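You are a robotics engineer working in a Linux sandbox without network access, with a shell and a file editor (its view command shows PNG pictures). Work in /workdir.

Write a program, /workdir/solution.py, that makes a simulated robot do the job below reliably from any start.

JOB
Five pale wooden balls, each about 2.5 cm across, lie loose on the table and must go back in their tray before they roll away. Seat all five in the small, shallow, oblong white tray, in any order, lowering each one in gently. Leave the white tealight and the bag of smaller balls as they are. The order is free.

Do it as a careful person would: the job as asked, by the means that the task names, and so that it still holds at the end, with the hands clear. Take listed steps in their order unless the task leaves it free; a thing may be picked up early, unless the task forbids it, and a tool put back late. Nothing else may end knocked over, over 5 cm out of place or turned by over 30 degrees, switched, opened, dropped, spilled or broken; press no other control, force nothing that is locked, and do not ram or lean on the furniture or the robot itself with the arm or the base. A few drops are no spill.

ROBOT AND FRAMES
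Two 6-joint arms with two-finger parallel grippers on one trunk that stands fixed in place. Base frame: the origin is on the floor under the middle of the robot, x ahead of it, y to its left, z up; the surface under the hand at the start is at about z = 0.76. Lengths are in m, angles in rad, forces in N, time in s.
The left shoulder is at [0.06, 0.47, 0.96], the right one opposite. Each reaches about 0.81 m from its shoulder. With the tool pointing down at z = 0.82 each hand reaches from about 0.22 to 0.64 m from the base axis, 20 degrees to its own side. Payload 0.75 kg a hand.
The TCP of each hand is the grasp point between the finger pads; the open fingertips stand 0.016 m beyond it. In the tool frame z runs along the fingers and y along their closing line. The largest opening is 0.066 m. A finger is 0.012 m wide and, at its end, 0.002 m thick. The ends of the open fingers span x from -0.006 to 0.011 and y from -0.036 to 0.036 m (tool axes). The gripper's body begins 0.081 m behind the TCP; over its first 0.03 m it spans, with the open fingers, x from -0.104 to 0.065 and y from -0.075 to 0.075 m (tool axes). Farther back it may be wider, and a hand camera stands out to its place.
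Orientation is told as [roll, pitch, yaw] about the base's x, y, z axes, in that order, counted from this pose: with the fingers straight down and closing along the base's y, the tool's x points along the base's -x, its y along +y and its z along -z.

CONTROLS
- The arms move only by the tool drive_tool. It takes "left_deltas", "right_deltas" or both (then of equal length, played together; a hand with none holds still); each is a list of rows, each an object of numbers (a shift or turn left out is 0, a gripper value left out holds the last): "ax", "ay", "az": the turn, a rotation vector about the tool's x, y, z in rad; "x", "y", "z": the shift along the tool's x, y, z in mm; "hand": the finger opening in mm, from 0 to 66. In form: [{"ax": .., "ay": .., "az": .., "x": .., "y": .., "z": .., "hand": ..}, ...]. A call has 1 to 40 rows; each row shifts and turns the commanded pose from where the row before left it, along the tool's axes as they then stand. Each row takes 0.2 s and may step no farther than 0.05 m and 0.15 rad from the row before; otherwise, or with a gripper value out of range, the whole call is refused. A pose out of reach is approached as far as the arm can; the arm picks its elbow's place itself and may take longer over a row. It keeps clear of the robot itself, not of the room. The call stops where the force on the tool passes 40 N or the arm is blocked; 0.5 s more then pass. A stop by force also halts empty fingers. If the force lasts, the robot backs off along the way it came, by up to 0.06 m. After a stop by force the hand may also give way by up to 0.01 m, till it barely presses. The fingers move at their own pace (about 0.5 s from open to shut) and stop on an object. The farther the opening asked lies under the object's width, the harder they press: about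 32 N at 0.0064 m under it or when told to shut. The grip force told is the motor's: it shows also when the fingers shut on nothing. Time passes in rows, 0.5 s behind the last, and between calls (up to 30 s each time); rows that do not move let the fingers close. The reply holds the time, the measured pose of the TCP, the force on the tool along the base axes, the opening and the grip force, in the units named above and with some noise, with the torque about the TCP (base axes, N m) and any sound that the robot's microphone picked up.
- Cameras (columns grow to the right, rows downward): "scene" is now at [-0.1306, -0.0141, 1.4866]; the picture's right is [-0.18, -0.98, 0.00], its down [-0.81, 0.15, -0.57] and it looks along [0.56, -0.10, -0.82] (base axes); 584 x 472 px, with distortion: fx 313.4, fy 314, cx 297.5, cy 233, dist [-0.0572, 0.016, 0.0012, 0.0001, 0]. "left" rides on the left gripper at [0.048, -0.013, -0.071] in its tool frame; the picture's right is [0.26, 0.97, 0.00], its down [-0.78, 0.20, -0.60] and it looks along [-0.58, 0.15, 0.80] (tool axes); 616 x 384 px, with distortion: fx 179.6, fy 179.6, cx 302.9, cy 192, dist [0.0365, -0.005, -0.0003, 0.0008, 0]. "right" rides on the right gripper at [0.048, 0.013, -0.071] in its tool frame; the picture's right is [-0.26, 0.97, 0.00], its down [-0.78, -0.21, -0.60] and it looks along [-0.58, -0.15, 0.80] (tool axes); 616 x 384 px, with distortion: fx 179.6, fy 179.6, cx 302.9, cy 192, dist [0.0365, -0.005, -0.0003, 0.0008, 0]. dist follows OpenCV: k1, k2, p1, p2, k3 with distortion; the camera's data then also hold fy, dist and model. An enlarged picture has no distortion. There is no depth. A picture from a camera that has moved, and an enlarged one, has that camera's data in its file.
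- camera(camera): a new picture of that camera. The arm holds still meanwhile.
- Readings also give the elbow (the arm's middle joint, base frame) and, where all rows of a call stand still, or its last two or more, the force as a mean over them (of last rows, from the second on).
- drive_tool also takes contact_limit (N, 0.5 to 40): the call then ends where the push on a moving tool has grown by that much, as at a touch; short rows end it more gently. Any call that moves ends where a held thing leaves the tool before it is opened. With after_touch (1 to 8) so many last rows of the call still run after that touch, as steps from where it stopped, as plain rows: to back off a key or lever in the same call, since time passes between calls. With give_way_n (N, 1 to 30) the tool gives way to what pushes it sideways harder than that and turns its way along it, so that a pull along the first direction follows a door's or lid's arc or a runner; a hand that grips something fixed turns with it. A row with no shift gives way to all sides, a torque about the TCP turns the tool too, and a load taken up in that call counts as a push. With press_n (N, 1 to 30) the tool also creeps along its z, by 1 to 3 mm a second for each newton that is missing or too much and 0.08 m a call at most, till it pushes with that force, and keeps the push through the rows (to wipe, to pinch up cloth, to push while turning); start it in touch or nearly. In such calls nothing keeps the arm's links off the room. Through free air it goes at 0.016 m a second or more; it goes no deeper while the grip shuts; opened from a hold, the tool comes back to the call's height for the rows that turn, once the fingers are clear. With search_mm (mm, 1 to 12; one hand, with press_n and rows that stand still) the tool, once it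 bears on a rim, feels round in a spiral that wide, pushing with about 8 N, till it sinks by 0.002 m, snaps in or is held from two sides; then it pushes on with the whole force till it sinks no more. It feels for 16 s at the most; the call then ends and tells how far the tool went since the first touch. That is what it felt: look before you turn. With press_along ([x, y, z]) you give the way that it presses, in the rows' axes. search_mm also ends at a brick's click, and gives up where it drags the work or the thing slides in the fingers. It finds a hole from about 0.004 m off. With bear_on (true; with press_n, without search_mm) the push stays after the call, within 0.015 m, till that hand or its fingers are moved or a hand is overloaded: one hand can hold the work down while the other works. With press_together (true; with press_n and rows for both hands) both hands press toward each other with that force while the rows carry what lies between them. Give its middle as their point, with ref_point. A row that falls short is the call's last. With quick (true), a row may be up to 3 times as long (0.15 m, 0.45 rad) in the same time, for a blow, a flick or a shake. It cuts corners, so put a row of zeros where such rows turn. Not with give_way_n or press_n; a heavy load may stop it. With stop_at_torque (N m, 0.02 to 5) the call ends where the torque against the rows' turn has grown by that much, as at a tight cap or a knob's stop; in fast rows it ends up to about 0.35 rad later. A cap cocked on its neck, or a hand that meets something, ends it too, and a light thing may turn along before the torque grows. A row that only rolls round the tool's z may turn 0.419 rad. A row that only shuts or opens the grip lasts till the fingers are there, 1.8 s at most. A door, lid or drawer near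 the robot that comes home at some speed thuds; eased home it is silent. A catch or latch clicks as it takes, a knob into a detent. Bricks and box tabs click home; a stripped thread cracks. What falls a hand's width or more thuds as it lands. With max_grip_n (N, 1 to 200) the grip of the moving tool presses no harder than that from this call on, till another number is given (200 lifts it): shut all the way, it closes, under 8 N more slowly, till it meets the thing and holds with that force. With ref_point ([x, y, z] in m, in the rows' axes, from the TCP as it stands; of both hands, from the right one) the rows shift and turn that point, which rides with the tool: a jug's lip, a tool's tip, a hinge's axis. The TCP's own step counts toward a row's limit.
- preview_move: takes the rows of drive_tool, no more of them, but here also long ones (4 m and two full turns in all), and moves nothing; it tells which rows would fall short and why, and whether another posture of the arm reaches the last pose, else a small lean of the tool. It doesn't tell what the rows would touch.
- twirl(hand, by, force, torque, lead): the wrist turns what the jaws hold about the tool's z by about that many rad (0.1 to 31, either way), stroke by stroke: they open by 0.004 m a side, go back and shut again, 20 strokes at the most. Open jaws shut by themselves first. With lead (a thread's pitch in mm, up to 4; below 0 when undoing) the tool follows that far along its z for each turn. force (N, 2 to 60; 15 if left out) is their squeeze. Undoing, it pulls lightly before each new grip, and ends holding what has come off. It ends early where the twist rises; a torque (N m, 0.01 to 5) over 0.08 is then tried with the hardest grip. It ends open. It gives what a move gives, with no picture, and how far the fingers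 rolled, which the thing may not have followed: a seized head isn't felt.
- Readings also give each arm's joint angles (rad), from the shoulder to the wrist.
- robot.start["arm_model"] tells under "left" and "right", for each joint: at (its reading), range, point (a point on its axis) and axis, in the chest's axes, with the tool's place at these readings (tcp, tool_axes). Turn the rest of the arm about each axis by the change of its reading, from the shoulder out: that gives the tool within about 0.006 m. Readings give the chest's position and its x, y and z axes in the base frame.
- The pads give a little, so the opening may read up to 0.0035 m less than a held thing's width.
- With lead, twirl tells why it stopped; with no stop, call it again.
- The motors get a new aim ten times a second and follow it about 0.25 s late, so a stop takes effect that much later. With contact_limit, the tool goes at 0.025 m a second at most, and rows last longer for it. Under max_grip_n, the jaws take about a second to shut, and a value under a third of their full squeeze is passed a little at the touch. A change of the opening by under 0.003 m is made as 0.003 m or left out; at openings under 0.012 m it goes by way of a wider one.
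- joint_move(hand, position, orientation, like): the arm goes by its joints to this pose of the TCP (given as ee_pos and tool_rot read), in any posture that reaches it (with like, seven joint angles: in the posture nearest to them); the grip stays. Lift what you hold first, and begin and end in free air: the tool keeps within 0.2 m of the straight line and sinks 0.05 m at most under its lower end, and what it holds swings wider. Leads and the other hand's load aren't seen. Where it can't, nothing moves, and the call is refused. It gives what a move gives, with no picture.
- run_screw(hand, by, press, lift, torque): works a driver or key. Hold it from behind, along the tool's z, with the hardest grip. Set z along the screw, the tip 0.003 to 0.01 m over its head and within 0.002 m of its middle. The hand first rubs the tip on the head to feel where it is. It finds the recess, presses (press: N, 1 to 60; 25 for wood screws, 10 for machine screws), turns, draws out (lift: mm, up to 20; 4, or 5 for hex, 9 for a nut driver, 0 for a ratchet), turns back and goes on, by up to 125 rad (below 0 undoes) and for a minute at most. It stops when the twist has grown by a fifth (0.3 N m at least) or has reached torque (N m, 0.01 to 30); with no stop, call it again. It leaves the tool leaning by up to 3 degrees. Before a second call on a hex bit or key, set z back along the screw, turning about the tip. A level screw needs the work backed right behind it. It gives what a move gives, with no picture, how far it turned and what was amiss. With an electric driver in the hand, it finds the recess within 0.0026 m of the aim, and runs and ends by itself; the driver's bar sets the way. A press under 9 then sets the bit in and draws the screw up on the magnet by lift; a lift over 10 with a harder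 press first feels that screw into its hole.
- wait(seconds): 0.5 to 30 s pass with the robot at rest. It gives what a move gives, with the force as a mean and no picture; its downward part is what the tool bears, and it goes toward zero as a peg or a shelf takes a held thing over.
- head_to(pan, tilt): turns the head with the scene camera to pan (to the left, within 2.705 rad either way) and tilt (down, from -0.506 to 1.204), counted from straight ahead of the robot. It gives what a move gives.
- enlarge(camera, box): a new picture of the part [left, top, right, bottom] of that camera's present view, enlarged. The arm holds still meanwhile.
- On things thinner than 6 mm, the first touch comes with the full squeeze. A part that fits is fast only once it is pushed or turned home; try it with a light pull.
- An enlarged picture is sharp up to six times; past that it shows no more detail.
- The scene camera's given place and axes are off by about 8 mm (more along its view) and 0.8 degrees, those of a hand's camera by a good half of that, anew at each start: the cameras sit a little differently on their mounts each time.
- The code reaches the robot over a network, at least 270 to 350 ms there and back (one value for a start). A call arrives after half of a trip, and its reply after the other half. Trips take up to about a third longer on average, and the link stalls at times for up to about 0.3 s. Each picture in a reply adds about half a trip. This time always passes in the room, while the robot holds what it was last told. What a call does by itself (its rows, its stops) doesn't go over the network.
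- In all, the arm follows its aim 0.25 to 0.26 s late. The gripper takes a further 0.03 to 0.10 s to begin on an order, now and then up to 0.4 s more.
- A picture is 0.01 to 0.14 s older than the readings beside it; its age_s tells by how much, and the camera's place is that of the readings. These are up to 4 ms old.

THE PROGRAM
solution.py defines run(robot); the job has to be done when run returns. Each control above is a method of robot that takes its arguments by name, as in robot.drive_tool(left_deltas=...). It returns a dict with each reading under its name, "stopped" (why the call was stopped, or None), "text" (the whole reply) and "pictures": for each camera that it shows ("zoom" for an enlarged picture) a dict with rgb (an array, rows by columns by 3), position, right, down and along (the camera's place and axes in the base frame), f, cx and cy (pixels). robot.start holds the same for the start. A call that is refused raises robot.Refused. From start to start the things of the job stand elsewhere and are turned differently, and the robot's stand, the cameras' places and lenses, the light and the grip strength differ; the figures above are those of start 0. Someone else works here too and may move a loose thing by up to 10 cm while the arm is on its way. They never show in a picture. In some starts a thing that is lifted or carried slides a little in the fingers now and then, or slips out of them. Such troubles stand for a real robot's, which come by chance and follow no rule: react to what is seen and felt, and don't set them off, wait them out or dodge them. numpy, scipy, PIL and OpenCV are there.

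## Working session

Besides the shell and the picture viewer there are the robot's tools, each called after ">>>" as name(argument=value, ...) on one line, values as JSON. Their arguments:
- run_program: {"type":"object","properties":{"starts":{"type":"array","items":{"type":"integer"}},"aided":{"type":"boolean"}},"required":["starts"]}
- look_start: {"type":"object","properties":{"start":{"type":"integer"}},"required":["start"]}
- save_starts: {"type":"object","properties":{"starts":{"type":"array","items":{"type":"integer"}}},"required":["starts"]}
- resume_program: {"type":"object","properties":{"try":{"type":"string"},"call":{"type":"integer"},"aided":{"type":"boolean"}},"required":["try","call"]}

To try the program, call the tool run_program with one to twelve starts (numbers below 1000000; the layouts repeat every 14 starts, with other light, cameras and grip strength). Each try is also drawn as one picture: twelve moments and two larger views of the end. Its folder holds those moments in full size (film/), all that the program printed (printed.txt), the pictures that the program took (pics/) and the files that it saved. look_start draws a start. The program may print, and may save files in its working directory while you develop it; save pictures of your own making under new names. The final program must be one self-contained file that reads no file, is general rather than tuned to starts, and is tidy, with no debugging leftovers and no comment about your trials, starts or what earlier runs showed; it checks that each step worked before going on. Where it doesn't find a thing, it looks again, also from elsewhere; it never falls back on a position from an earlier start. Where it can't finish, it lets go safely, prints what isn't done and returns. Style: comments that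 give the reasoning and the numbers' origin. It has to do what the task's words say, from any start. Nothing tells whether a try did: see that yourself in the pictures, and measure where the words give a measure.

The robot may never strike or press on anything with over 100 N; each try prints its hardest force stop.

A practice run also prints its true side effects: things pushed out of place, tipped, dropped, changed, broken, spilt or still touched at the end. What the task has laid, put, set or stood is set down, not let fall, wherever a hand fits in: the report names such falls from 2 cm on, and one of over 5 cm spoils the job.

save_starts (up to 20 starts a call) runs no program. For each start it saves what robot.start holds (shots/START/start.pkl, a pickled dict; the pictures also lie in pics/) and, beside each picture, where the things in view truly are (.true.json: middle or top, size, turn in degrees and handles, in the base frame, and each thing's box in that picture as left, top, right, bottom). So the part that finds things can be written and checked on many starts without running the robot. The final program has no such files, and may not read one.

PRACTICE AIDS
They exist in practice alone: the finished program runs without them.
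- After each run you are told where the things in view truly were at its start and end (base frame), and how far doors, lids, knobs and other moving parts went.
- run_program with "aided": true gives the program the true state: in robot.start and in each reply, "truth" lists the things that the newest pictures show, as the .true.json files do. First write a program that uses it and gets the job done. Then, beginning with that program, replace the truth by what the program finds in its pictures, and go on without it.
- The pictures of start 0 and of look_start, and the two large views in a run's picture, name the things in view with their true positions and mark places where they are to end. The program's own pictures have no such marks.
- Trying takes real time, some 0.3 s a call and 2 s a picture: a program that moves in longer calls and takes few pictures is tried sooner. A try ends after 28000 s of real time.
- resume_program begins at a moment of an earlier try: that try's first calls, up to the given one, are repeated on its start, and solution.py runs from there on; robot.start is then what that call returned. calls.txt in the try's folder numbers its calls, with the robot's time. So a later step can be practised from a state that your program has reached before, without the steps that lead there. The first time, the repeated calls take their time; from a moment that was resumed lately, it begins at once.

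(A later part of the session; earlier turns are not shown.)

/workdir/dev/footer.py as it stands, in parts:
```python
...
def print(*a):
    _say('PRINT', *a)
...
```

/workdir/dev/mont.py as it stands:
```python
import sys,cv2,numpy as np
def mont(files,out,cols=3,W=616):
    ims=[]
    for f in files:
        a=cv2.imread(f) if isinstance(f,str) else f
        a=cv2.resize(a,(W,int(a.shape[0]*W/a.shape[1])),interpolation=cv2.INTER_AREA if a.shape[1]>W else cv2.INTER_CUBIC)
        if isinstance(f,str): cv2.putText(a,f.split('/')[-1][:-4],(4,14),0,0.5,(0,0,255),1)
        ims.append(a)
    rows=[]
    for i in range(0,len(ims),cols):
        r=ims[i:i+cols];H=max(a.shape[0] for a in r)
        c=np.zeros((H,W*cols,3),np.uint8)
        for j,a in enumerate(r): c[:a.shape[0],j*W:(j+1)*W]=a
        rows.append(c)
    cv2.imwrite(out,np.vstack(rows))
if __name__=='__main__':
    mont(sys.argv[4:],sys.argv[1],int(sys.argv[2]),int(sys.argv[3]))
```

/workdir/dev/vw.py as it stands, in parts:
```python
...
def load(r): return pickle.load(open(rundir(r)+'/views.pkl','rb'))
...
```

>>> run_program(starts=[5,7,11], aided=true)

```text
start 5: the program ran to its end; ended at 256 s after 202 calls; force stops 1, the hardest at 40 N; side effects: none; picture: runs/008_start5/film.png
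truly, at the start (base frame, m): large wooden ball middle [0.477, 0.149, 0.772], turned -23.0 degrees; ball tray middle [0.449, 0.002, 0.772], turned 98.0 degrees; large wooden ball middle [0.379, 0.173, 0.772], turned 131.0 degrees; large wooden ball middle [0.431, -0.241, 0.772], turned 48.0 degrees; large wooden ball middle [0.38, -0.313, 0.772], turned -67.0 degrees; large wooden ball middle [0.351, -0.051, 0.772], turned -39.0 degrees; tealight middle [0.354, -0.14, 0.768], turned -90.0 degrees; turntable plate middle [0.628, -0.342, 0.782], turned to 0.0 degrees (shut 0.0, open 360.0); black can trigger middle [0.721, 0.113, 0.96], turned to -0.0 degrees (shut 0.0, open 17.0); flared bowl middle [0.64, -0.01, 0.807], turned -90.0 degrees; ribbed bowl middle [0.638, 0.202, 0.804], turned -90.0 degrees; bag of wooden balls middle [0.646, 0.222, 0.776], its own corners [[0.58, 0.18, 0.774], [0.643, 0.145, 0.77], [0.707, 0.253, 0.802], [0.643, 0.289, 0.805]], 86% lying open; black spray paint can middle [0.726, 0.082, 0.874], turned -81.0 degrees; round wooden plaque middle [0.55, -0.55, 0.766], turned -70.0 degrees
truly, at the end (base frame, m): large wooden ball middle [0.477, 0.149, 0.772], turned -23.0 degrees; ball tray middle [0.449, 0.002, 0.772], turned 98.0 degrees; large wooden ball middle [0.379, 0.173, 0.772], turned 131.0 degrees; large wooden ball middle [0.431, -0.241, 0.772], turned 48.0 degrees; large wooden ball middle [0.38, -0.313, 0.772], turned -67.0 degrees; large wooden ball middle [0.351, -0.051, 0.772], turned -39.0 degrees; round wooden plaque middle [0.55, -0.55, 0.766], turned -70.0 degrees; sanding block middle [0.545, -0.685, 0.775], turned -15.0 degrees; turntable plate middle [0.628, -0.342, 0.782], turned to 0.0 degrees (shut 0.0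, open 360.0); tealight middle [0.354, -0.14, 0.768], turned -90.0 degrees; outlet switch middle [0.672, -0.611, 0.798], turned to 14.0 degrees (shut -14.0, open 14.0)
truly, parts that move: turntable plate turns from 0 (shut) to 360 (open) degrees: 0 at the start, 0 to 0 on the way, 0 at the end; black can trigger turns from 0 (shut) to 17 (open) degrees: -0 at the start, -0 to -0 on the way, -0 at the end; outlet switch turns from -14 (shut) to 14 (open) degrees: 14 at the start, 14 to 14 on the way, 14 at the end

start 7: the program ran to its end; ended at 261 s after 202 calls; force stops 0; side effects: none; picture: runs/008_start7/film.png
truly, at the start (base frame, m): large wooden ball middle [0.471, -0.053, 0.772], turned 105.0 degrees; ball tray middle [0.409, -0.139, 0.772], turned 14.0 degrees; large wooden ball middle [0.452, 0.164, 0.772], turned -38.0 degrees; large wooden ball middle [0.492, -0.307, 0.772], turned 54.0 degrees; large wooden ball middle [0.352, -0.405, 0.772], turned -42.0 degrees; large wooden ball middle [0.327, 0.037, 0.772], turned 47.0 degrees; tealight middle [0.349, -0.24, 0.768], turned -90.0 degrees; ribbed bowl middle [0.638, 0.102, 0.804], turned -90.0 degrees; flared bowl middle [0.64, -0.11, 0.807], turned -90.0 degrees; turntable plate middle [0.628, -0.442, 0.782], turned to 0.0 degrees (shut 0.0, open 360.0); bag of wooden balls middle [0.646, 0.122, 0.776], its own corners [[0.58, 0.08, 0.774], [0.643, 0.045, 0.77], [0.707, 0.153, 0.802], [0.643, 0.189, 0.805]], 86% lying open; black can trigger middle [0.721, 0.013, 0.96], turned to -0.0 degrees (shut 0.0, open 17.0); black spray paint can middle [0.726, -0.018, 0.874], turned -81.0 degrees; round wooden plaque middle [0.55, -0.65, 0.766], turned -70.0 degrees
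truly, at the end (base frame, m): large wooden ball middle [0.471, -0.053, 0.772], turned 105.0 degrees; ball tray middle [0.409, -0.139, 0.772], turned 14.0 degrees; large wooden ball middle [0.452, 0.164, 0.772], turned -38.0 degrees; large wooden ball middle [0.492, -0.307, 0.772], turned 54.0 degrees; large wooden ball middle [0.352, -0.405, 0.772], turned -42.0 degrees; large wooden ball middle [0.327, 0.037, 0.772], turned 47.0 degrees; tealight middle [0.349, -0.24, 0.768], turned -90.0 degrees; round wooden plaque middle [0.55, -0.65, 0.766], turned -70.0 degrees; turntable plate middle [0.628, -0.442, 0.782], turned to 0.0 degrees (shut 0.0, open 360.0); sanding block middle [0.545, -0.785, 0.775], turned -15.0 degrees
truly, parts that move: turntable plate turns from 0 (shut) to 360 (open) degrees: 0 at the start, 0 to 0 on the way, 0 at the end; black can trigger turns from 0 (shut) to 17 (open) degrees: -0 at the start, -0 to -0 on the way, -0 at the end

start 11: the program ran to its end; ended at 257 s after 202 calls; force stops 2, the hardest at 40 N; side effects: none; picture: runs/008_start11/film.png
truly, at the start (base frame, m): large wooden ball middle [0.435, 0.075, 0.772], turned 28.0 degrees; ball tray middle [0.4, -0.06, 0.772], turned 8.0 degrees; large wooden ball middle [0.434, 0.166, 0.772], turned 165.0 degrees; large wooden ball middle [0.463, -0.211, 0.772], turned -150.0 degrees; large wooden ball middle [0.323, -0.319, 0.772], turned 156.0 degrees; large wooden ball middle [0.278, 0.01, 0.772], turned 60.0 degrees; tealight middle [0.365, -0.14, 0.768], turned -90.0 degrees; black can trigger middle [0.721, 0.113, 0.96], turned to -0.0 degrees (shut 0.0, open 17.0); turntable plate middle [0.628, -0.342, 0.782], turned to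 0.0 degrees (shut 0.0, open 360.0); flared bowl middle [0.64, -0.01, 0.807], turned -90.0 degrees; ribbed bowl middle [0.638, 0.202, 0.804], turned -90.0 degrees; black spray paint can middle [0.726, 0.082, 0.874], turned -81.0 degrees; bag of wooden balls middle [0.646, 0.222, 0.776], its own corners [[0.58, 0.18, 0.774], [0.643, 0.145, 0.77], [0.707, 0.253, 0.802], [0.643, 0.289, 0.805]], 86% lying open
truly, at the end (base frame, m): large wooden ball middle [0.435, 0.075, 0.772], turned 28.0 degrees; ball tray middle [0.4, -0.06, 0.772], turned 8.0 degrees; large wooden ball middle [0.434, 0.166, 0.772], turned 165.0 degrees; large wooden ball middle [0.463, -0.211, 0.772], turned -150.0 degrees; large wooden ball middle [0.323, -0.319, 0.772], turned 156.0 degrees; large wooden ball middle [0.278, 0.01, 0.772], turned 60.0 degrees; round wooden plaque middle [0.55, -0.55, 0.766], turned -70.0 degrees; sanding block middle [0.545, -0.685, 0.775], turned -15.0 degrees; turntable plate middle [0.628, -0.342, 0.782], turned to 0.0 degrees (shut 0.0, open 360.0); tealight middle [0.365, -0.14, 0.768], turned -90.0 degrees; outlet switch middle [0.672, -0.611, 0.798], turned to 14.0 degrees (shut -14.0, open 14.0)
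truly, parts that move: black can trigger turns from 0 (shut) to 17 (open) degrees: -0 at the start, -0 to -0 on the way, -0 at the end; turntable plate turns from 0 (shut) to 360 (open) degrees: 0 at the start, 0 to 0 on the way, 0 at the end; outlet switch turns from -14 (shut) to 14 (open) degrees: 14 at the start, 14 to 14 on the way, 14 at the end
```

```bash
cd /workdir/dev && cat > lag.py <<'EOF'
import pickle,sys,numpy as np
from scipy.spatial.transform import Rotation as Rot
np.set_printoptions(precision=1,suppress=True,linewidth=220)
R0=np.diag([-1.,1,-1])
def fk(model,q,chest):
    R=np.eye(3); t=np.zeros(3); ax=[];pt=[]
    for j in range(7):
        a=np.array(model['axis'][j]); 
        if not a.any(): continue
        p=np.array(model['point'][j]); ax.append(R@a); pt.append(R@p+t)
        Rj=Rot.from_rotvec(a*(q[j]-model['at'][j])).as_matrix()
        t=t+R@(p-Rj@p); R=R@Rj
    tcp=R@np.array(model['tcp'])+t
    J=np.array([np.r_[np.cross(a,tcp-p),a] for a,p in zip(ax,pt)]).T
    return tcp+chest,J
if __name__=='__main__':
  start,log=pickle.load(open(f'/workdir/runs/{sys.argv[1]}/lag.pkl','rb'))
  prev={}
  for n,(tag,side,goal,axes,r) in enumerate(log):
    q=np.array(r[side+'_joint angles']); p=np.array(r[side+'_ee_pos']); R=Rot.from_euler('xyz',r[side+'_tool_rot']).as_matrix()@R0
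    tcp,J=fk(start['arm_model'][side],q,np.array(r['chest position']))
    e=np.r_[goal-p,Rot.from_matrix(axes@R.T).as_rotvec()]
    lag=np.linalg.solve(J,e); q6=q[[0,1,3,4,5,6]]
    tau=J.T@np.r_[r[side+'_wrist_force'],r[side+'_ft_torque']]
    dq=q6-prev.get(side,q6); prev[side]=q6
    if int(sys.argv[2])<=n<int(sys.argv[3]): print(n,f'{tag:6s}',side[0],'e',e[:3]*1000,'lag',lag*1000,'dq',(dq*1000).round(),'tau',tau,'F%.0f'%np.linalg.norm(r[side+'_wrist_force']),(r['stopped'] or '')[:60])
EOF
python3 lag.py 008_start7 0 102
```

```text
0 park   l e [-2.6  0.2  2.3] lag [ 11.6 -15.2   4.6 -16.7   3.6  20.2] dq [0. 0. 0. 0. 0. 0.] tau [ 0.3 -0.1 -4.1  0.2 -3.1  0. ] F13 
1 park   r e [-1.8 -1.2  1.1] lag [ -0.7 -15.2   8.9  -6.1  -6.2   2.5] dq [0. 0. 0. 0. 0. 0.] tau [ 0.1 -0.3 -4.3  0.  -2.1  0. ] F13 
2 go     l e [ 2.5 -4.6 -4.9] lag [ 12.8  23.6 -11.9 -15.9  -9.6  20.7] dq [ 715.  406.  -81.   -1. -507.  609.] tau [-0.2  1.   4.7 -0.1  2.8  0. ] F12 
3 down   l e [-0.7 -0.7 -7.5] lag [  7.6  18.9   2.8 -12.4 -10.1  13.3] dq [  4.  18.  -3.  -4. -26.   4.] tau [-0.5 -1.4 -0.1 -0.1  0.8  0. ] F6 
4 down   l e [-2.6  0.7 -8.6] lag [  8.1  17.5   7.9 -14.3  -7.6  15.7] dq [  0.  14.   3.   0. -24.   0.] tau [-0.3 -2.6 -2.8 -0.1 -0.4  0. ] F8 
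5 down   l e [-2.   0.4 -8.7] lag [  7.2  19.9   5.3 -13.2  -7.9  14.3] dq [  0.  12.  11.   0. -21.   0.] tau [-0.6 -2.4 -2.6 -0.1 -0.4  0.1] F8 
6 down   l e [-2.8  0.9 -9.3] lag [  7.4  19.    9.1 -13.4 -10.7  14.9] dq [  2.  16.   7.   0. -21.   0.] tau [-0.4 -2.5 -2.6 -0.1 -0.4  0. ] F8 
7 down   l e [-3.2  1.5 -9.1] lag [  6.7  17.2  10.8 -13.6 -10.6  14.5] dq [  0.  15.   7.   0. -26.   0.] tau [-0.6 -2.3 -2.5 -0.2 -0.4  0. ] F7 
8 down   l e [-3.2  1.4 -9.6] lag [  6.9  19.   10.5 -13.9 -12.2  15.1] dq [  0.  14.   8.   2. -21.   0.] tau [-0.5 -2.2 -2.4 -0.1 -0.4  0. ] F7 
9 down   l e [-2.8  1.4 -8.6] lag [  6.2  18.4   7.4 -14.2  -8.4  14.9] dq [  0.  18.   9.   0. -25.   0.] tau [-0.5 -2.5 -2.7 -0.1 -0.5  0. ] F8 
10 down   l e [-3.2  1.7 -9.4] lag [  6.2  19.3   9.6 -14.5 -11.5  15.3] dq [  0.  14.   5.   0. -21.   0.] tau [-0.5 -2.  -2.3 -0.1 -0.4  0. ] F7 
11 still  l e [-2.9  1.6 -9. ] lag [  5.9  19.3   8.  -14.4  -9.9  15. ] dq [0. 0. 2. 0. 0. 0.] tau [-0.5 -2.3 -2.2 -0.2 -0.3  0. ] F7 
12 up     l e [-0.9  0.3 -1.5] lag [  4.6   3.1   1.1 -11.3   0.5  12.4] dq [ 1.  0.  0.  0. 11.  2.] tau [ 0.   0.6 -0.2  0.  -0.6  0. ] F4 
13 up     l e [ 2.6 -2.1  5.8] lag [  4.4 -12.   -5.4 -11.1   0.3  12.4] dq [ 0.  0.  0. -2. 23.  0.] tau [-0.5  3.2  2.8 -0.2  0.3 -0. ] F9 
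14 up     l e [ 3.1 -2.4  7.2] lag [  4.9 -15.1  -6.4 -12.6   0.4  13.5] dq [  0. -12.  -7.   0.  24.   0.] tau [-0.4  3.7  3.2 -0.1  0.3  0. ] F11 
15 up     l e [ 2.8 -2.3  7.2] lag [  5.1 -15.5  -5.7 -12.4   0.1  13.4] dq [  0. -16.  -9.   0.  23.   0.] tau [-0.5  3.4  2.7 -0.2  0.1  0. ] F10 
16 up     l e [ 3.1 -2.4  7.6] lag [  4.3 -14.2  -9.3 -10.5   4.2  11.2] dq [  0. -14.  -7.   0.  21.   0.] tau [-0.3  3.7  3.2 -0.1  0.3  0. ] F11 
17 up     l e [ 2.8 -2.3  7.7] lag [  5.1 -15.6  -7.4 -11.8   1.9  12.7] dq [  0. -14. -10.   0.  24.   1.] tau [-0.4  3.4  2.5 -0.1 -0.  -0. ] F10 
18 up     l e [ 2.5 -2.   8.2] lag [  4.9 -17.3  -6.9 -11.6   3.2  12.1] dq [  0. -12.  -9.   0.  21.   0.] tau [-0.   3.5  2.8 -0.   0.  -0. ] F11 
19 up     l e [ 2.5 -1.7  8. ] lag [  5.2 -16.4  -7.3 -13.7   3.7  13.6] dq [  0. -12. -12.   0.  25.   0.] tau [-0.3  3.5  2.8 -0.   0.1  0. ] F10 
20 side   l e [ 1.6 -2.3  7.1] lag [  7.5 -14.6  -6.4 -12.7   2.8  13.3] dq [13. -2. -2. -3.  1. 16.] tau [-0.1  2.9  2.   0.  -0.2  0. ] F9 
21 side   l e [ 1.5 -2.5  6.3] lag [  8.1 -13.1  -5.2 -13.1   0.3  14.1] dq [13. -2. -1. -4.  2. 16.] tau [-0.5  2.3  1.3 -0.1 -0.2  0. ] F7 
22 side   l e [ 1.  -2.7  5.4] lag [  8.6 -11.3  -4.2 -11.4  -1.3  15.5] dq [14.  0.  0. -3.  0. 17.] tau [-0.4  3.   2.1 -0.1 -0.1  0. ] F9 
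23 side   l e [ 2.3 -0.6  5.2] lag [  0.7 -11.7  -2.8  -8.2  -1.9   7.6] dq [ -7.   0.  -2.  -2.   0. -10.] tau [ 0.6  2.   0.2  0.2 -0.8 -0. ] F8 
24 side   l e [2.2 0.3 5.1] lag [ -1.7 -12.2  -2.   -6.2  -0.7   5.1] dq [-13.  -2.   0.   5.   0. -16.] tau [ 0.5  2.2  0.8  0.1 -0.5 -0. ] F8 
25 side   l e [2.2 0.1 4.9] lag [ -0.4 -11.1  -2.8  -8.3  -0.    6.9] dq [-16.   0.   0.   4.   0. -19.] tau [ 0.4  1.4 -0.6  0.1 -0.9 -0. ] F7 
26 side   l e [1.9 0.  4.4] lag [  0.8 -10.6  -1.5  -9.4  -1.4   8.9] dq [-14.   0.   0.   3.   0. -18.] tau [ 0.7  1.6 -0.2  0.2 -0.8 -0. ] F7 
27 radial l e [0.2 0.6 3.3] lag [  2.4 -13.5   6.4  -9.6  -6.5  10.5] dq [ -4. -17.  17.   2.   0.  -1.] tau [ 0.5  0.1 -4.4  0.1 -2.4 -0. ] F15 
28 radial l e [0.4 0.3 3. ] lag [  2.2 -11.3   4.2  -8.4  -4.7   9.7] dq [  0. -23.  30.   0.  -7.   0.] tau [ 0.3  0.1 -4.5  0.1 -2.5 -0. ] F15 
29 radial l e [0.  0.6 2.7] lag [  2.  -12.3   6.3  -8.4  -5.9   9.5] dq [  0. -19.  23.   0.  -5.   0.] tau [ 0.1 -0.3 -4.7 -0.  -2.5 -0. ] F15 
30 radial l e [0.4 0.7 2.6] lag [  1.3 -11.4   5.3  -8.3  -5.7   8.8] dq [  0. -23.  28.   0.  -7.   0.] tau [ 0.2 -0.4 -4.7  0.1 -2.4 -0. ] F14 
31 radial l e [ 3.3 -1.6 -0.1] lag [  1.6  10.  -11.9  -8.    0.3   7.6] dq [ 0.  0. -9.  0.  0.  0.] tau [ 0.1  1.3  4.  -0.   1.9 -0. ] F10 
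32 radial l e [ 1.8 -0.9 -3.9] lag [  3.5  18.3  -9.2 -10.3   1.4  11.9] dq [  0.  12. -28.   0.   3.   0.] tau [ 0.4  1.2  4.8  0.1  2.1 -0. ] F13 
33 radial l e [ 2.  -1.2 -4. ] lag [  3.2  20.4 -12.2  -8.9   4.1  10.8] dq [  0.  20. -26.   0.   7.   0.] tau [ 0.   1.1  4.8 -0.1  2.3 -0. ] F13 
34 radial l e [ 1.6 -1.  -3.6] lag [  3.8  17.1  -9.7 -10.3   3.2  12.2] dq [  0.  22. -28.   0.   6.   0.] tau [ 0.3  1.2  5.1  0.   2.4 -0. ] F14 
35 go     l e [-0.6 -3.3 -6.1] lag [  4.1  18.5 -13.8   0.6   0.5  -2.1] dq [  299.   653. -1035.   -16.   300.  -493.] tau [-0.4  3.1  6.8 -0.2  4.5 -0. ] F24 
36 down   l e [ -2.3   0.2 -10.5] lag [ 3.7 13.2  8.6 -2.8 -6.6  2.8] dq [  0.  12.  -9.   4. -13.  -5.] tau [-0.2 -3.3 -3.  -0.1 -1.  -0. ] F8 
37 down   l e [ -1.8  -0.1 -10.7] lag [ 3.3 16.3  3.7 -2.6 -4.8  2.4] dq [  2.   2.  17.   1. -20.   0.] tau [-0.3 -3.5 -3.1 -0.2 -1.   0. ] F8 
38 down   l e [ -2.1   0.5 -10.7] lag [ 3.1 14.   7.8 -2.6 -6.7  2.2] dq [  0.   9.   7.   0. -16.  -1.] tau [-0.5 -3.7 -2.8 -0.2 -0.7 -0. ] F8 
39 down   l e [ -1.7   0.3 -10.2] lag [ 2.7 15.2  4.2 -2.5 -5.2  1.9] dq [  0.   7.  16.   0. -19.   0.] tau [-0.  -2.7 -2.2 -0.  -0.6  0. ] F6 
40 down   l e [ -2.3   1.1 -10.6] lag [ 2.7 12.7 10.  -2.5 -7.5  1.9] dq [  0.   8.   7.   0. -18.   0.] tau [-0.2 -3.1 -3.  -0.2 -1.  -0.1] F8 
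41 down   l e [ -2.    0.9 -10.7] lag [ 2.5 14.7  6.6 -2.5 -6.1  1.7] dq [  0.   7.   9.   0. -17.   0.] tau [-0.  -3.8 -3.4 -0.  -1.1  0. ] F9 
42 down   l e [ -2.1   0.7 -10.6] lag [ 2.8 15.6  4.7 -2.6 -5.1  2.2] dq [  0.   6.  14.   0. -19.   0.] tau [-0.4 -3.3 -2.9 -0.2 -0.9 -0. ] F8 
43 down   l e [ -1.6   0.8 -10.6] lag [ 2.7 17.1  2.  -5.  -3.9  3.4] dq [  0.   8.   9.   0. -18.   0.] tau [-0.1 -3.7 -3.2 -0.1 -1.  -0. ] F8 
44 still  l e [-1.6  0.6 -9.9] lag [ 3.1 16.3  1.3 -5.4 -3.3  4.9] dq [0. 2. 1. 0. 0. 0.] tau [-0.1 -3.2 -2.4 -0.1 -0.6  0. ] F6 
45 up     l e [-0.4 -0.9 -1.8] lag [ 2.9  7.7 -9.2 -5.   6.7  3.6] dq [0. 0. 0. 0. 9. 0.] tau [ 0.5  0.9  2.4  0.1  1.4 -0. ] F9 
46 up     l e [ 0.8 -2.8  5. ] lag [  3.4  -1.5 -13.1  -5.4   5.8   5.1] dq [ 0.  0. -3.  0. 17.  0.] tau [ 0.   3.2  4.9 -0.   2.6  0. ] F15 
47 up     l e [ 1.1 -2.9  8.5] lag [ 2.7 -9.5 -9.1 -3.9  2.7  3.6] dq [  0.   0. -12.   0.  19.   0.] tau [ 0.9  2.8  4.   0.2  2.1 -0. ] F12 
48 up     l e [ 1.6 -3.5 13.3] lag [  2.6 -16.8 -10.9  -3.8   4.8   3.5] dq [ 0.  0. -9.  0. 16.  0.] tau [-0.   5.   4.8 -0.1  1.8 -0. ] F12 
49 up     l e [ 1.5 -3.4 16.4] lag [  2.9 -22.6 -10.3  -4.8   7.    3.3] dq [  0.  -2. -12.   0.  18.   0.] tau [ 0.2  5.1  4.4 -0.   1.5 -0. ] F11 
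50 up     l e [ 2.3 -4.4 20.6] lag [  2.4 -29.8  -9.6  -3.2   2.6   1. ] dq [  0.   0. -11.   0.  19.   0.] tau [0.3 4.9 3.  0.  0.3 0. ] F9 
51 up     l e [ 2.1 -4.2 20.2] lag [  2.5 -27.8 -12.1  -3.2   5.1   1. ] dq [  0.  -8. -10.   0.  17.   0.] tau [-0.3  5.2  3.1 -0.1  0.3 -0. ] F10 
52 up     l e [ 1.6 -3.6 19.9] lag [  2.6 -29.7  -7.6  -3.2   2.4   1. ] dq [  0.  -4. -18.   0.  21.   0.] tau [-0.3  5.2  3.3 -0.2  0.4 -0. ] F10 
53 side   l e [ 0.2 -4.2 19.2] lag [  5.5 -28.7  -7.2  -4.5   3.1   6.3] dq [ 5.  0. -1.  0.  2.  5.] tau [ 0.1  4.   2.3  0.1  0.2 -0. ] F7 
54 side   l e [-0.6 -4.2 17.6] lag [  6.6 -28.5  -2.3  -4.7  -1.    5.4] dq [ 9. -2. -4. -1.  2. 10.] tau [-0.3  4.6  3.2 -0.   0.6  0. ] F9 
55 side   l e [-0.9 -4.1 16.7] lag [  7.4 -26.7  -2.8  -6.7  -0.2   9. ] dq [ 8.  0. -2. -4.  0.  9.] tau [-0.8  3.4  1.3 -0.2 -0.4  0. ] F7 
56 side   l e [ 2.5 -1.8 16.2] lag [ -1.1 -25.8  -2.7  -1.7  -1.3   0.5] dq [-2.  0.  0.  0.  1. -2.] tau [ 0.3  1.  -2.7  0.1 -2.9  0.1] F16 
57 side   l e [ 2.3 -1.5 15.7] lag [ -1.2 -24.9  -3.1  -1.3   0.1   0.4] dq [ -8.  -1.   0.   2.  -1. -10.] tau [ 0.3  2.1 -0.3  0.  -1.3  0.1] F9 
58 side   l e [ 2.  -1.5 15.4] lag [ -0.8 -25.6  -0.7  -1.2  -1.5   0.7] dq [ -9.   0.   0.   3.   0. -12.] tau [ 0.3  0.8 -3.1  0.1 -3.   0. ] F17 
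59 side   l e [ 2.3 -1.5 15. ] lag [ -0.5 -23.7  -3.   -3.2  -0.2   1.9] dq [-9. -2.  0.  2.  0. -7.] tau [ 0.7  1.6 -1.8  0.2 -2.3 -0. ] F14 
60 radial l e [ 1.8 -0.7 14.6] lag [ -0.7 -28.8   7.5  -3.1  -7.5   1.7] dq [ -1. -26.  46.   0. -19.  -2.] tau [ 0.3 -1.6 -6.8 -0.  -5.  -0.1] F28 
61 radial l e [ 1.6 -0.5 14.2] lag [ -0.6 -29.5   9.5  -3.2  -8.9   2. ] dq [  0. -28.  52.   0. -23.   0.] tau [ 0.4 -1.2 -6.7  0.  -4.9 -0. ] F28 
62 radial l e [ 1.1 -0.3 13.8] lag [  0.  -28.7   8.4  -4.   -5.5   1.1] dq [  0. -28.  49.   2. -23.   0.] tau [ 0.2 -0.7 -6.2 -0.  -4.6 -0. ] F26 
63 radial l e [ 1.6 -0.6 13.3] lag [ -0.4 -24.7   1.8  -4.   -1.    0.8] dq [  0. -28.  51.   0. -23.   0.] tau [ 0.2 -0.9 -6.4  0.  -4.5 -0. ] F26 
64 radial l e [ 2.2 -1.8  2.8] lag [  0.2   3.1 -14.   -4.3   4.1   1.4] dq [  0.  -2. -32.   0.  14.   0.] tau [ 0.2  3.1  5.2 -0.   2.8 -0. ] F16 
65 radial l e [ 1.5 -0.8 -5.8] lag [ -0.1  17.1 -12.2  -3.1   3.3   0.4] dq [  0.  14. -51.   0.  23.   0.] tau [ 0.6  2.7  6.8  0.1  4.4 -0. ] F24 
66 radial l e [ 1.5 -1.4 -5.9] lag [  0.4  19.4 -16.3  -3.3   5.1   0.9] dq [  0.  26. -47.   0.  21.   0.] tau [ 0.3  3.   6.9  0.   4.5 -0. ] F25 
67 radial l e [ 1.3 -1.5 -5.4] lag [  0.9  19.  -17.8  -3.4   6.9   1.3] dq [  0.  32. -55.   0.  24.   0.] tau [ 0.5  3.2  7.1  0.1  4.8 -0. ] F26 
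68 go     l e [-1.4 -2.5 -5.1] lag [ 2.  12.5 -7.3  6.3 -4.3 -6.9] dq [ 123.  228. -388.  -14.   -8. -332.] tau [-0.5  4.3  7.4 -0.1  6.1  0. ] F34 
69 down   l e [-2.  -0.8 -9.4] lag [ 1.5 11.   7.6  6.4 -9.4 -3.2] dq [  0.   4.   4.   0. -18.  -2.] tau [-0.8 -3.8 -3.4 -0.3 -1.7  0. ] F11 
70 down   l e [-2.  -0.4 -9.6] lag [  1.4   9.3  11.3   5.5 -11.5  -1.1] dq [  0.   2.  17.   0. -19.  -1.] tau [ 0.  -3.1 -2.9 -0.  -1.4 -0. ] F10 
71 down   l e [ -2.1   0.3 -11.6] lag [  0.9  11.2  13.3   5.8 -11.3  -3.3] dq [  0.   3.  12.   0. -17.   0.] tau [ 0.5 -4.  -3.4  0.1 -1.5  0. ] F10 
72 down   l e [-1.9  0.1 -9.5] lag [ 0.9 11.2  6.7  5.7 -6.6 -1.3] dq [  0.   4.  23.   0. -25.   0.] tau [ 0.5 -4.7 -3.8  0.1 -1.6  0. ] F11 
73 down   l e [ -2.1   0.6 -10.4] lag [  0.7   8.9  14.2   5.8 -11.8  -1.6] dq [  0.   7.   9.   2. -16.   0.] tau [-0.4 -4.3 -3.4 -0.1 -1.4 -0. ] F9 
74 down   l e [ -1.6   0.4 -10.7] lag [ 0.7 14.5  3.9  4.1 -5.6 -1.1] dq [  2.   0.  21.   0. -22.   0.] tau [-0.2 -4.4 -3.5 -0.1 -1.3 -0. ] F9 
75 down   l e [-1.1 -0.4 -7.4] lag [ 0.  11.5  0.8  6.7 -6.3 -3. ] dq [  0.  10.  14.   0. -18.   0.] tau [-0.4 -0.5  1.8 -0.1  2.2  0. ] F12 
76 down   l e [ -1.8   0.5 -10.9] lag [ 0.4 13.6  7.   6.3 -9.2 -2.4] dq [  0.   4.   7.   0. -15.   0.] tau [ 0.1 -3.4 -2.6 -0.  -0.9 -0. ] F7 
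77 still  l e [ -1.7   0.4 -10.4] lag [ 0.3 13.9  4.6  6.3 -7.1 -2.5] dq [0. 0. 0. 0. 0. 0.] tau [-0.2 -3.6 -2.5 -0.1 -0.8 -0. ] F7 
78 up     l e [-0.7 -1.  -1.5] lag [ 0.   6.2 -7.5  6.6  3.  -3.4] dq [0. 1. 0. 0. 7. 0.] tau [-0.6  3.   5.2 -0.1  3.7  0. ] F22 
79 up     l e [-0.9 -1.4  0.6] lag [ 1.4  0.5 -1.9  3.5 -1.9 -0.6] dq [ -2.   0. -16.   0.  22.   0.] tau [0.6 3.6 6.2 0.2 4.6 0. ] F27 
80 up     l e [ 0.  -2.4  7. ] lag [ 0.7 -6.8 -6.8  4.6  0.8 -1.3] dq [ 0.  0. -5.  0. 14.  0.] tau [-0.6  5.   5.8 -0.2  3.5 -0. ] F20 
81 up     l e [-0.3 -2.7  8.8] lag [  0.9 -10.1  -5.6   6.1   0.1  -2.3] dq [  0.  -1. -18.   0.  21.   0.] tau [ 0.1  4.4  5.6 -0.   3.6  0. ] F20 
82 up     l e [ 0.3 -3.5 13.4] lag [  1.  -14.1 -11.4   5.1   3.4  -0.7] dq [ 0.  0. -9.  0. 16.  0.] tau [ 0.3  4.5  4.9  0.1  2.8 -0. ] F16 
83 up     l e [ 0.1 -3.4 13.9] lag [  0.7 -17.   -7.    6.8  -0.   -3.3] dq [  0.   0. -21.   0.  24.   0.] tau [-0.8  4.8  4.8 -0.2  2.6  0. ] F15 
84 up     l e [ 0.  -3.1 14.6] lag [  0.6 -18.4  -6.7   6.8   1.   -3.2] dq [  0.  -2. -19.   0.  20.   0.] tau [0.2 3.9 3.2 0.1 1.4 0. ] F9 
85 up     l e [ 0.3 -3.3 16.1] lag [  0.7 -18.7 -10.4   5.4   2.5  -2.1] dq [  0.  -2. -17.   0.  21.   0.] tau [ 0.1  5.   4.7  0.   2.6 -0. ] F15 
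86 side   l e [-1.4 -3.  11.6] lag [  3.2 -18.3   2.5   3.4  -5.5   2.1] dq [  7.   0. -11.  -2.   6.   3.] tau [ 0.6  5.2  5.3  0.2  3.2 -0. ] F18 
87 side   l e [-1.3 -2.7 11.1] lag [  3.  -16.6   0.3   2.5  -3.2   2.1] dq [ 9.  0. -1. -5.  0. 12.] tau [-0.2  3.5  2.7  0.   1.1  0. ] F7 
88 side   l e [-1.9 -2.7 10.3] lag [  3.3 -17.8   5.3   4.3  -6.3   1.5] dq [ 9.  0. -2. -4.  2.  9.] tau [-0.7  4.1  3.7 -0.1  2.  -0. ] F11 
89 side   l e [ 1.  -0.7  8.9] lag [ -2.6 -16.5   6.7   6.4  -6.9  -3.2] dq [-4.  0. -4.  0.  2. -3.] tau [-0.  -1.9 -3.9 -0.1 -3.4 -0. ] F20 
90 side   l e [ 1.4 -0.8  9. ] lag [ -3.  -14.4   2.4   6.4  -4.6  -2.6] dq [ -7.  -2.   0.   6.  -2. -11.] tau [ 0.5  0.5 -0.9  0.1 -1.4  0. ] F9 
91 side   l e [ 1.7 -0.9 10.2] lag [ -3.  -17.5   5.2   5.5  -7.8  -1.8] dq [-8.  0.  4.  3.  0. -9.] tau [ 0.8 -3.3 -6.2  0.1 -5.2 -0. ] F30 
92 side   l e [ 1.6 -1.2 10.2] lag [ -2.6 -14.3  -1.2   5.6  -3.6  -2.5] dq [-9.  0.  2.  4. -2. -8.] tau [ 0.2 -1.7 -4.3  0.  -4.  -0. ] F23 
93 radial l e [ 1.9 -1.4 19.5] lag [ -3.3 -35.3  11.7   7.1 -10.2  -3.8] dq [  0. -33.  89.   0. -41.  -2.] tau [ 0.2 -2.9 -7.7 -0.  -6.6  0. ] F38 
94 radial l e [ 1.7 -1.2 19.4] lag [ -3.2 -36.3  13.2   7.3 -10.6  -4. ] dq [ -2. -40.  78.   1. -39.   0.] tau [ 0.6 -1.6 -6.9  0.1 -6.  -0. ] F35 
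95 radial l e [ 1.3 -1.5 17.9] lag [ -2.2 -32.6   9.9   6.1  -9.2  -3. ] dq [  0. -40.  75.   0. -35.   0.] tau [-0.3 -2.  -7.2 -0.1 -5.8 -0. ] F34 
96 radial l e [ 1.3 -0.9 17.8] lag [ -2.5 -33.2  10.2   5.6  -7.1  -3.4] dq [  0. -33.  61.   0. -29.   0.] tau [ 0.  -1.7 -7.1 -0.  -5.6 -0. ] F33 
97 radial l e [ 1.7 -1.9  2.3] lag [ -2.7   6.2 -17.7   7.4   5.6  -5.1] dq [  0.  -4. -42.   0.  19.   0.] tau [ 0.2  3.6  6.1  0.   3.9 -0. ] F22 
98 radial l e [ 1.  -1.8 -5.3] lag [ -1.   19.6 -20.6   4.3   6.5  -1.7] dq [  0.  25. -68.   0.  33.   0.] tau [ 0.   3.1  6.9 -0.1  5.1 -0. ] F29 
99 radial l e [ 0.8 -1.2 -5.3] lag [ -1.9  17.9 -18.1   6.8   6.3  -3.5] dq [  0.  43. -78.   0.  37.   0.] tau [ 0.6  3.8  7.2  0.1  5.6 -0. ] F31 
100 radial l e [ 0.7 -1.  -5.5] lag [ -1.4  17.3 -16.5   4.8   4.6  -2.8] dq [   0.   53. -103.    0.   50.    0.] tau [-0.3  4.2  7.3 -0.2  6.  -0. ] F34 
101 park   l e [0.2 1.7 7.7] lag [ 14.4 -18.4 -11.7 -26.4  10.6  29.7] dq [-1124. -1292.  1520.    28.   231.   243.] tau [ 0.   1.9  2.2  0.1 -0.5  0. ] F10 
```

```bash
cd /workdir/dev && cat > lag2.py <<'EOF'
from lag import *
for run in ('008_start5','008_start7','008_start11'):
  start,log=pickle.load(open(f'/workdir/runs/{run}/lag.pkl','rb'))
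  for n,(tag,side,goal,axes,r) in enumerate(log):
    p=np.array(r[side+'_ee_pos']); R=Rot.from_euler('xyz',r[side+'_tool_rot']).as_matrix()@R0
    sh=np.array([.06,.47 if side=='left' else -.47,.96]); span=np.linalg.norm(p-0.2*R[:,2]-sh)
    F=np.linalg.norm(r[side+'_wrist_force'])
    if r['stopped'] or (tag=='go') : print(run,n,tag,side,'span %.3f F %.0f'%(span,F),(r['stopped'] or '')[:200])
  for n,(tag,side,goal,axes,r) in enumerate(log):
    if tag=='still':
        sh=np.array([.06,.47 if side=='left' else -.47,.96]); aw=(goal-sh)*[1,1,0]; aw/=np.linalg.norm(aw)
        P=np.array([l[4][side+'_ee_pos'] for l in log[n:n+9]]); P-=P[0]
        print('   ',side,'radial',P@aw*1000,'z',P[:,2]*1000)
EOF
python3 lag2.py
```

```text
008_start5 2 go left span 0.360 F 13 
008_start5 35 go left span 0.553 F 26 
008_start5 68 go left span 0.591 F 35 
008_start5 93 radial left span 0.590 F 26 stopped in row 2 (left hand): the force on the tool passed its limit at 40 N (the readings are from after the stop); the commanded pose is now the measured one
008_start5 102 go right span 0.363 F 10 
008_start5 135 go right span 0.555 F 21 
008_start5 168 go right span 0.592 F 26 
    left radial [ 0.  -3.7 -7.9 -8.6 -8.6 -9.1 -8.8 -8.8 -8.3] z [ 0.  -0.8 -1.5  4.1 11.1 18.1 25.  31.5 38. ]
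    left radial [ 0.  -2.  -4.7 -6.6 -7.2 -7.4 -7.5 -7.  -6.4] z [ 0.  -0.9 -1.5 -0.5  1.7  5.2  9.8 17.5 24.1]
    left radial [ 0.  -1.1 -3.6 -5.2 -5.8 -5.7 -7.  -5.7 -6.2] z [ 0.  -1.1 -0.8 -0.5  2.1  7.   8.8 17.4 20.8]
    right radial [ 0.  -2.7 -5.8 -6.9 -5.9 -5.9 -5.1 -5.8 -5.6] z [ 0.  -0.2  0.   6.8 13.4 20.8 27.5 33.8 41.8]
    right radial [ 0.  -2.3 -4.6 -5.6 -6.2 -6.4 -6.1 -6.  -5.8] z [ 0.  -1.  -0.8  1.2  4.4  7.3 13.  20.2 28.4]
    right radial [ 0.  -1.4 -3.3 -2.4 -3.5 -3.2 -2.5 -2.6 -3.1] z [ 0.  -1.1  0.6  7.7 10.1 16.6 24.2 30.7 36.5]
008_start7 2 go left span 0.361 F 12 
008_start7 35 go left span 0.555 F 24 
008_start7 68 go left span 0.591 F 34 
008_start7 102 go right span 0.361 F 13 
008_start7 135 go right span 0.554 F 25 
008_start7 168 go right span 0.591 F 34 
    left radial [ 0.  -2.4 -6.6 -7.2 -6.9 -7.2 -6.9 -6.5 -6.3] z [ 0.  -0.5 -0.8  4.8 11.8 18.4 25.3 31.8 39. ]
    left radial [ 0.  -1.9 -4.2 -4.4 -5.2 -5.1 -6.3 -6.1 -5.3] z [ 0.  -1.1 -0.9  2.6  4.8  8.7 11.5 18.9 26.2]
    left radial [ 0.  -1.7 -2.  -3.3 -3.4 -4.4 -4.2 -3.9 -4.2] z [ 0.  -1.9  3.   3.6  8.8 11.2 17.7 24.  29.5]
    right radial [ 0.  -2.5 -6.6 -7.7 -7.2 -7.1 -7.8 -7.3 -6.8] z [ 0.  -0.6 -1.   4.2 11.2 17.4 24.2 30.9 38.3]
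    right radial [ 0.  -1.8 -3.9 -5.5 -6.3 -6.5 -6.5 -6.4 -6.8] z [ 0.  -0.6 -0.7  0.3  3.2  7.  11.  17.2 24.6]
    right radial [ 0.  -1.5 -2.5 -3.4 -3.5 -4.3 -3.9 -3.6 -3.4] z [ 0.  -0.9  1.1  4.7  9.1 11.4 18.6 25.3 32.6]
008_start11 2 go left span 0.361 F 14 
008_start11 35 go left span 0.555 F 26 
008_start11 68 go left span 0.592 F 15 
008_start11 93 radial left span 0.589 F 34 stopped in row 2 (left hand): the force on the tool passed its limit at 40 N (the readings are from after the stop); the commanded pose is now the measured one
008_start11 102 go right span 0.363 F 14 
008_start11 135 go right span 0.554 F 24 
008_start11 168 go right span 0.591 F 31 
008_start11 193 radial right span 0.588 F 31 stopped in row 2 (right hand): the force on the tool passed its limit at 40 N (the readings are from after the stop); the commanded pose is now the measured one
    left radial [ 0.  -2.9 -6.6 -7.9 -8.1 -7.8 -6.9 -7.  -6.9] z [ 0.  -0.6 -1.1  3.3 10.9 17.7 24.9 31.2 38. ]
    left radial [ 0.  -1.6 -4.5 -5.1 -5.5 -7.2 -6.5 -6.5 -6.3] z [ 0.  -0.7 -1.3  1.5  3.6  5.4 10.8 16.6 23.9]
    left radial [ 0.  -2.1 -2.  -3.4 -4.2 -4.4 -4.8 -4.8 -5.1] z [ 0.  -1.4  1.6  4.2  6.9 11.8 15.5 21.4 26.8]
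    right radial [ 0.  -2.7 -6.8 -7.7 -7.9 -7.  -6.6 -7.1 -6.9] z [ 0.  -1.  -1.4  2.9 11.2 17.1 24.5 31.5 37.9]
    right radial [ 0.  -1.8 -4.6 -5.9 -7.1 -7.3 -7.8 -7.8 -7. ] z [ 0.  -1.1 -1.4  0.1  2.   5.   9.9 16.6 23.9]
    right radial [ 0.  -2.  -3.2 -2.8 -3.3 -4.3 -4.5 -4.8 -3.7] z [ 0.  -0.1  1.   6.2  9.7 12.5 16.7 21.3 30.1]
```

```bash
cd /workdir/dev && cat > lag3.py <<'EOF'
from lag import *
for run in ('008_start5','008_start7','008_start11'):
  start,log=pickle.load(open(f'/workdir/runs/{run}/lag.pkl','rb'))
  for S in ('left','right'):
    rows=[];prev=None
    for n,(tag,side,goal,axes,r) in enumerate(log):
      if side!=S: continue
      if r['stopped']: break
      q=np.array(r[side+'_joint angles']); p=np.array(r[side+'_ee_pos']); R=Rot.from_euler('xyz',r[side+'_tool_rot']).as_matrix()@R0
      tcp,J=fk(start['arm_model'][side],q,np.array(r['chest position']))
      e=np.r_[goal-p,Rot.from_matrix(axes@R.T).as_rotvec()]; q6=q[[0,1,3,4,5,6]]
      rr=np.hypot(p[0]-.06,abs(p[1]-(.47 if S=='left' else -.47)))
      if prev is not None and tag not in('go','park'): rows.append((rr,np.linalg.solve(J,e),q6-prev,tag))
      prev=q6
    out=[]
    for lo,hi in ((0,.45),(.45,.615),(.615,1)):
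      s=''
      for j in (0,1,2,4):
        a=[l[j] for rr,l,dq,t in rows if lo<rr<hi and dq[j]>0.004]; b=[l[j] for rr,l,dq,t in rows if lo<rr<hi and dq[j]<-0.004]
        s+=f' j{j}: {np.median(a)*1000 if a else np.nan:5.1f}/{np.median(b)*1000 if b else np.nan:5.1f}'
      print(run[4:],S[0],'r %.2f'%np.mean([rr for rr,*_ in rows if lo<rr<hi]),s)
EOF
python3 lag3.py
```

```text
start5 l r 0.37  j0:   5.3/  0.1 j1:  17.3/-16.3 j2:   5.1/-13.3 j4:   9.3/ -0.3
start5 l r 0.59  j0:   2.2/ -1.6 j1:   9.9/-36.3 j2:  12.4/ -4.4 j4:  -0.5/ -7.3
start5 l r 0.66  j0:   3.2/ -1.7 j1:  -2.5/  nan j2:  29.8/ 16.8 j4: -12.5/-19.3
start5 r r 0.37  j0:  -1.4/ -7.4 j1:  10.4/-21.1 j2:   5.8/ -7.6 j4:   1.6/ -6.3
start5 r r 0.59  j0:  -0.8/ -6.0 j1:  -1.2/-44.6 j2:  17.1/  2.7 j4:  -4.4/-12.6
start5 r r 0.66  j0:   0.3/ -5.5 j1:  -9.3/-53.4 j2:  28.4/ 19.8 j4: -14.2/-19.7
start7 l r 0.37  j0:   7.9/  0.7 j1:  18.9/-14.7 j2:   6.9/ -8.3 j4:   2.5/ -8.4
start7 l r 0.59  j0:   6.6/ -0.8 j1:  15.4/-28.7 j2:   6.6/-10.6 j4:   5.0/ -5.8
start7 l r 0.66  j0:   3.2/ -2.8 j1:  12.5/-33.2 j2:   9.9/ -7.0 j4:   2.5/ -9.3
start7 r r 0.37  j0:   3.1/ -2.9 j1:  14.0/-22.4 j2:   7.9/ -9.5 j4:   5.9/ -4.9
start7 r r 0.59  j0:   1.8/ -3.1 j1:   3.2/-44.2 j2:  13.0/ -4.7 j4:   1.2/-10.4
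start7 r r 0.66  j0:   0.1/ -5.2 j1:  -3.3/-48.7 j2:  21.9/  7.1 j4:  -8.1/-18.2
start11 l r 0.37  j0:   5.2/ -0.5 j1:  17.4/-16.9 j2:   8.4/-10.6 j4:   4.1/ -6.3
start11 l r 0.59  j0:   3.3/ -1.8 j1:  11.0/-35.4 j2:  10.3/ -6.3 j4:   5.0/ -4.4
start11 l r 0.66  j0:   3.6/ -1.2 j1:   2.9/  nan j2:  17.9/  5.1 j4:  -2.1/-12.6
start11 r r 0.37  j0:   4.9/ -3.1 j1:  11.6/-25.3 j2:  10.1/ -7.0 j4:   4.8/ -5.2
start11 r r 0.59  j0:   0.9/ -5.8 j1:   5.5/-42.4 j2:  11.7/ -2.4 j4:   3.4/ -6.8
start11 r r 0.66  j0:   2.2/ -4.6 j1:   1.2/  nan j2:  12.3/ 11.3 j4:  -7.0/ -5.6
```

```bash
cd /workdir && python3 - <<'EOF'
import json,glob
f=sorted(glob.glob('shots/5/pics/*.true.json'))
print(f); print(json.dumps(json.load(open(f[0])))[:700])
import numpy as np
for s in range(14):
    T=json.load(open(f'shots/{s}/pics/000_scene.true.json'))
    T=T if isinstance(T,list) else T.get('things',T)
    tr=[t for t in T if t['name']=='ball tray']; tt=[t for t in T if 'turntable' in t['name']]; bw=[t for t in T if 'flared' in t['name']]
    print(s,tr and (tr[0]['centre'],tr[0]['yaw']),tt and tt[0]['centre'],bw and bw[0]['centre'])
EOF
python3 dev/mont.py tmp.png 4 390 $(for s in 0 1 2 3 4 6 7 8 9 10 12 13; do echo shots/$s/pics/000_scene.png; done)
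```

```text
['shots/5/pics/000_left.true.json', 'shots/5/pics/000_right.true.json', 'shots/5/pics/000_scene.true.json']
{"time_s": 0.0, "things": [{"name": "large wooden ball", "centre": [0.477, 0.149, 0.772], "size": [0.025, 0.025, 0.025], "yaw": -23.0, "tilt": 0, "foot_top_z": [0.76, 0.785], "box": [302, 179, 314, 190]}, {"name": "ball tray", "centre": [0.449, 0.002, 0.772], "size": [0.15, 0.075, 0.024], "yaw": 98.0, "tilt": 0, "foot_top_z": [0.76, 0.784], "box": [194, 121, 282, 176]}, {"name": "large wooden ball", "centre": [0.379, 0.173, 0.772], "size": [0.025, 0.025, 0.025], "yaw": 131.0, "tilt": 0, "foot_top_z": [0.76, 0.785], "box": [331, 139, 344, 153]}, {"name": "large wooden ball", "centre": [0.431, -0.241, 0.772], "size": [0.025, 0.025, 0.025], "yaw": 48.0, "tilt": 0, "foot_top_z": [0.76, 0.785], "
0 ([0.467, -0.144, 0.772], 102.0) [0.628, -0.342, 0.782] [0.64, -0.01, 0.807]
1 ([0.436, -0.243, 0.772], -2.0) [0.628, -0.542, 0.782] [0.64, -0.21, 0.807]
2 ([0.421, -0.072, 0.772], 85.0) [] [0.64, -0.21, 0.807]
3 ([0.41, -0.044, 0.772], -110.0) [0.628, -0.542, 0.782] [0.64, -0.21, 0.807]
4 ([0.429, -0.186, 0.772], 17.0) [0.628, -0.342, 0.782] [0.64, -0.01, 0.807]
5 ([0.449, 0.002, 0.772], 98.0) [0.628, -0.342, 0.782] [0.64, -0.01, 0.807]
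6 ([0.433, -0.069, 0.772], -170.0) [0.628, -0.342, 0.782] [0.64, -0.01, 0.807]
7 ([0.409, -0.139, 0.772], 14.0) [0.628, -0.442, 0.782] [0.64, -0.11, 0.807]
8 ([0.413, 0.053, 0.772], 60.0) [] [0.64, -0.01, 0.807]
9 ([0.422, -0.05, 0.772], -90.0) [] [0.64, -0.01, 0.807]
10 ([0.399, 0.138, 0.772], -53.0) [] [0.64, -0.11, 0.807]
11 ([0.4, -0.06, 0.772], 8.0) [0.628, -0.342, 0.782] [0.64, -0.01, 0.807]
12 ([0.437, 0.065, 0.772], -67.0) [] [0.64, -0.11, 0.807]
13 ([0.435, -0.036, 0.772], 100.0) [] [0.64, -0.06, 0.807]
```

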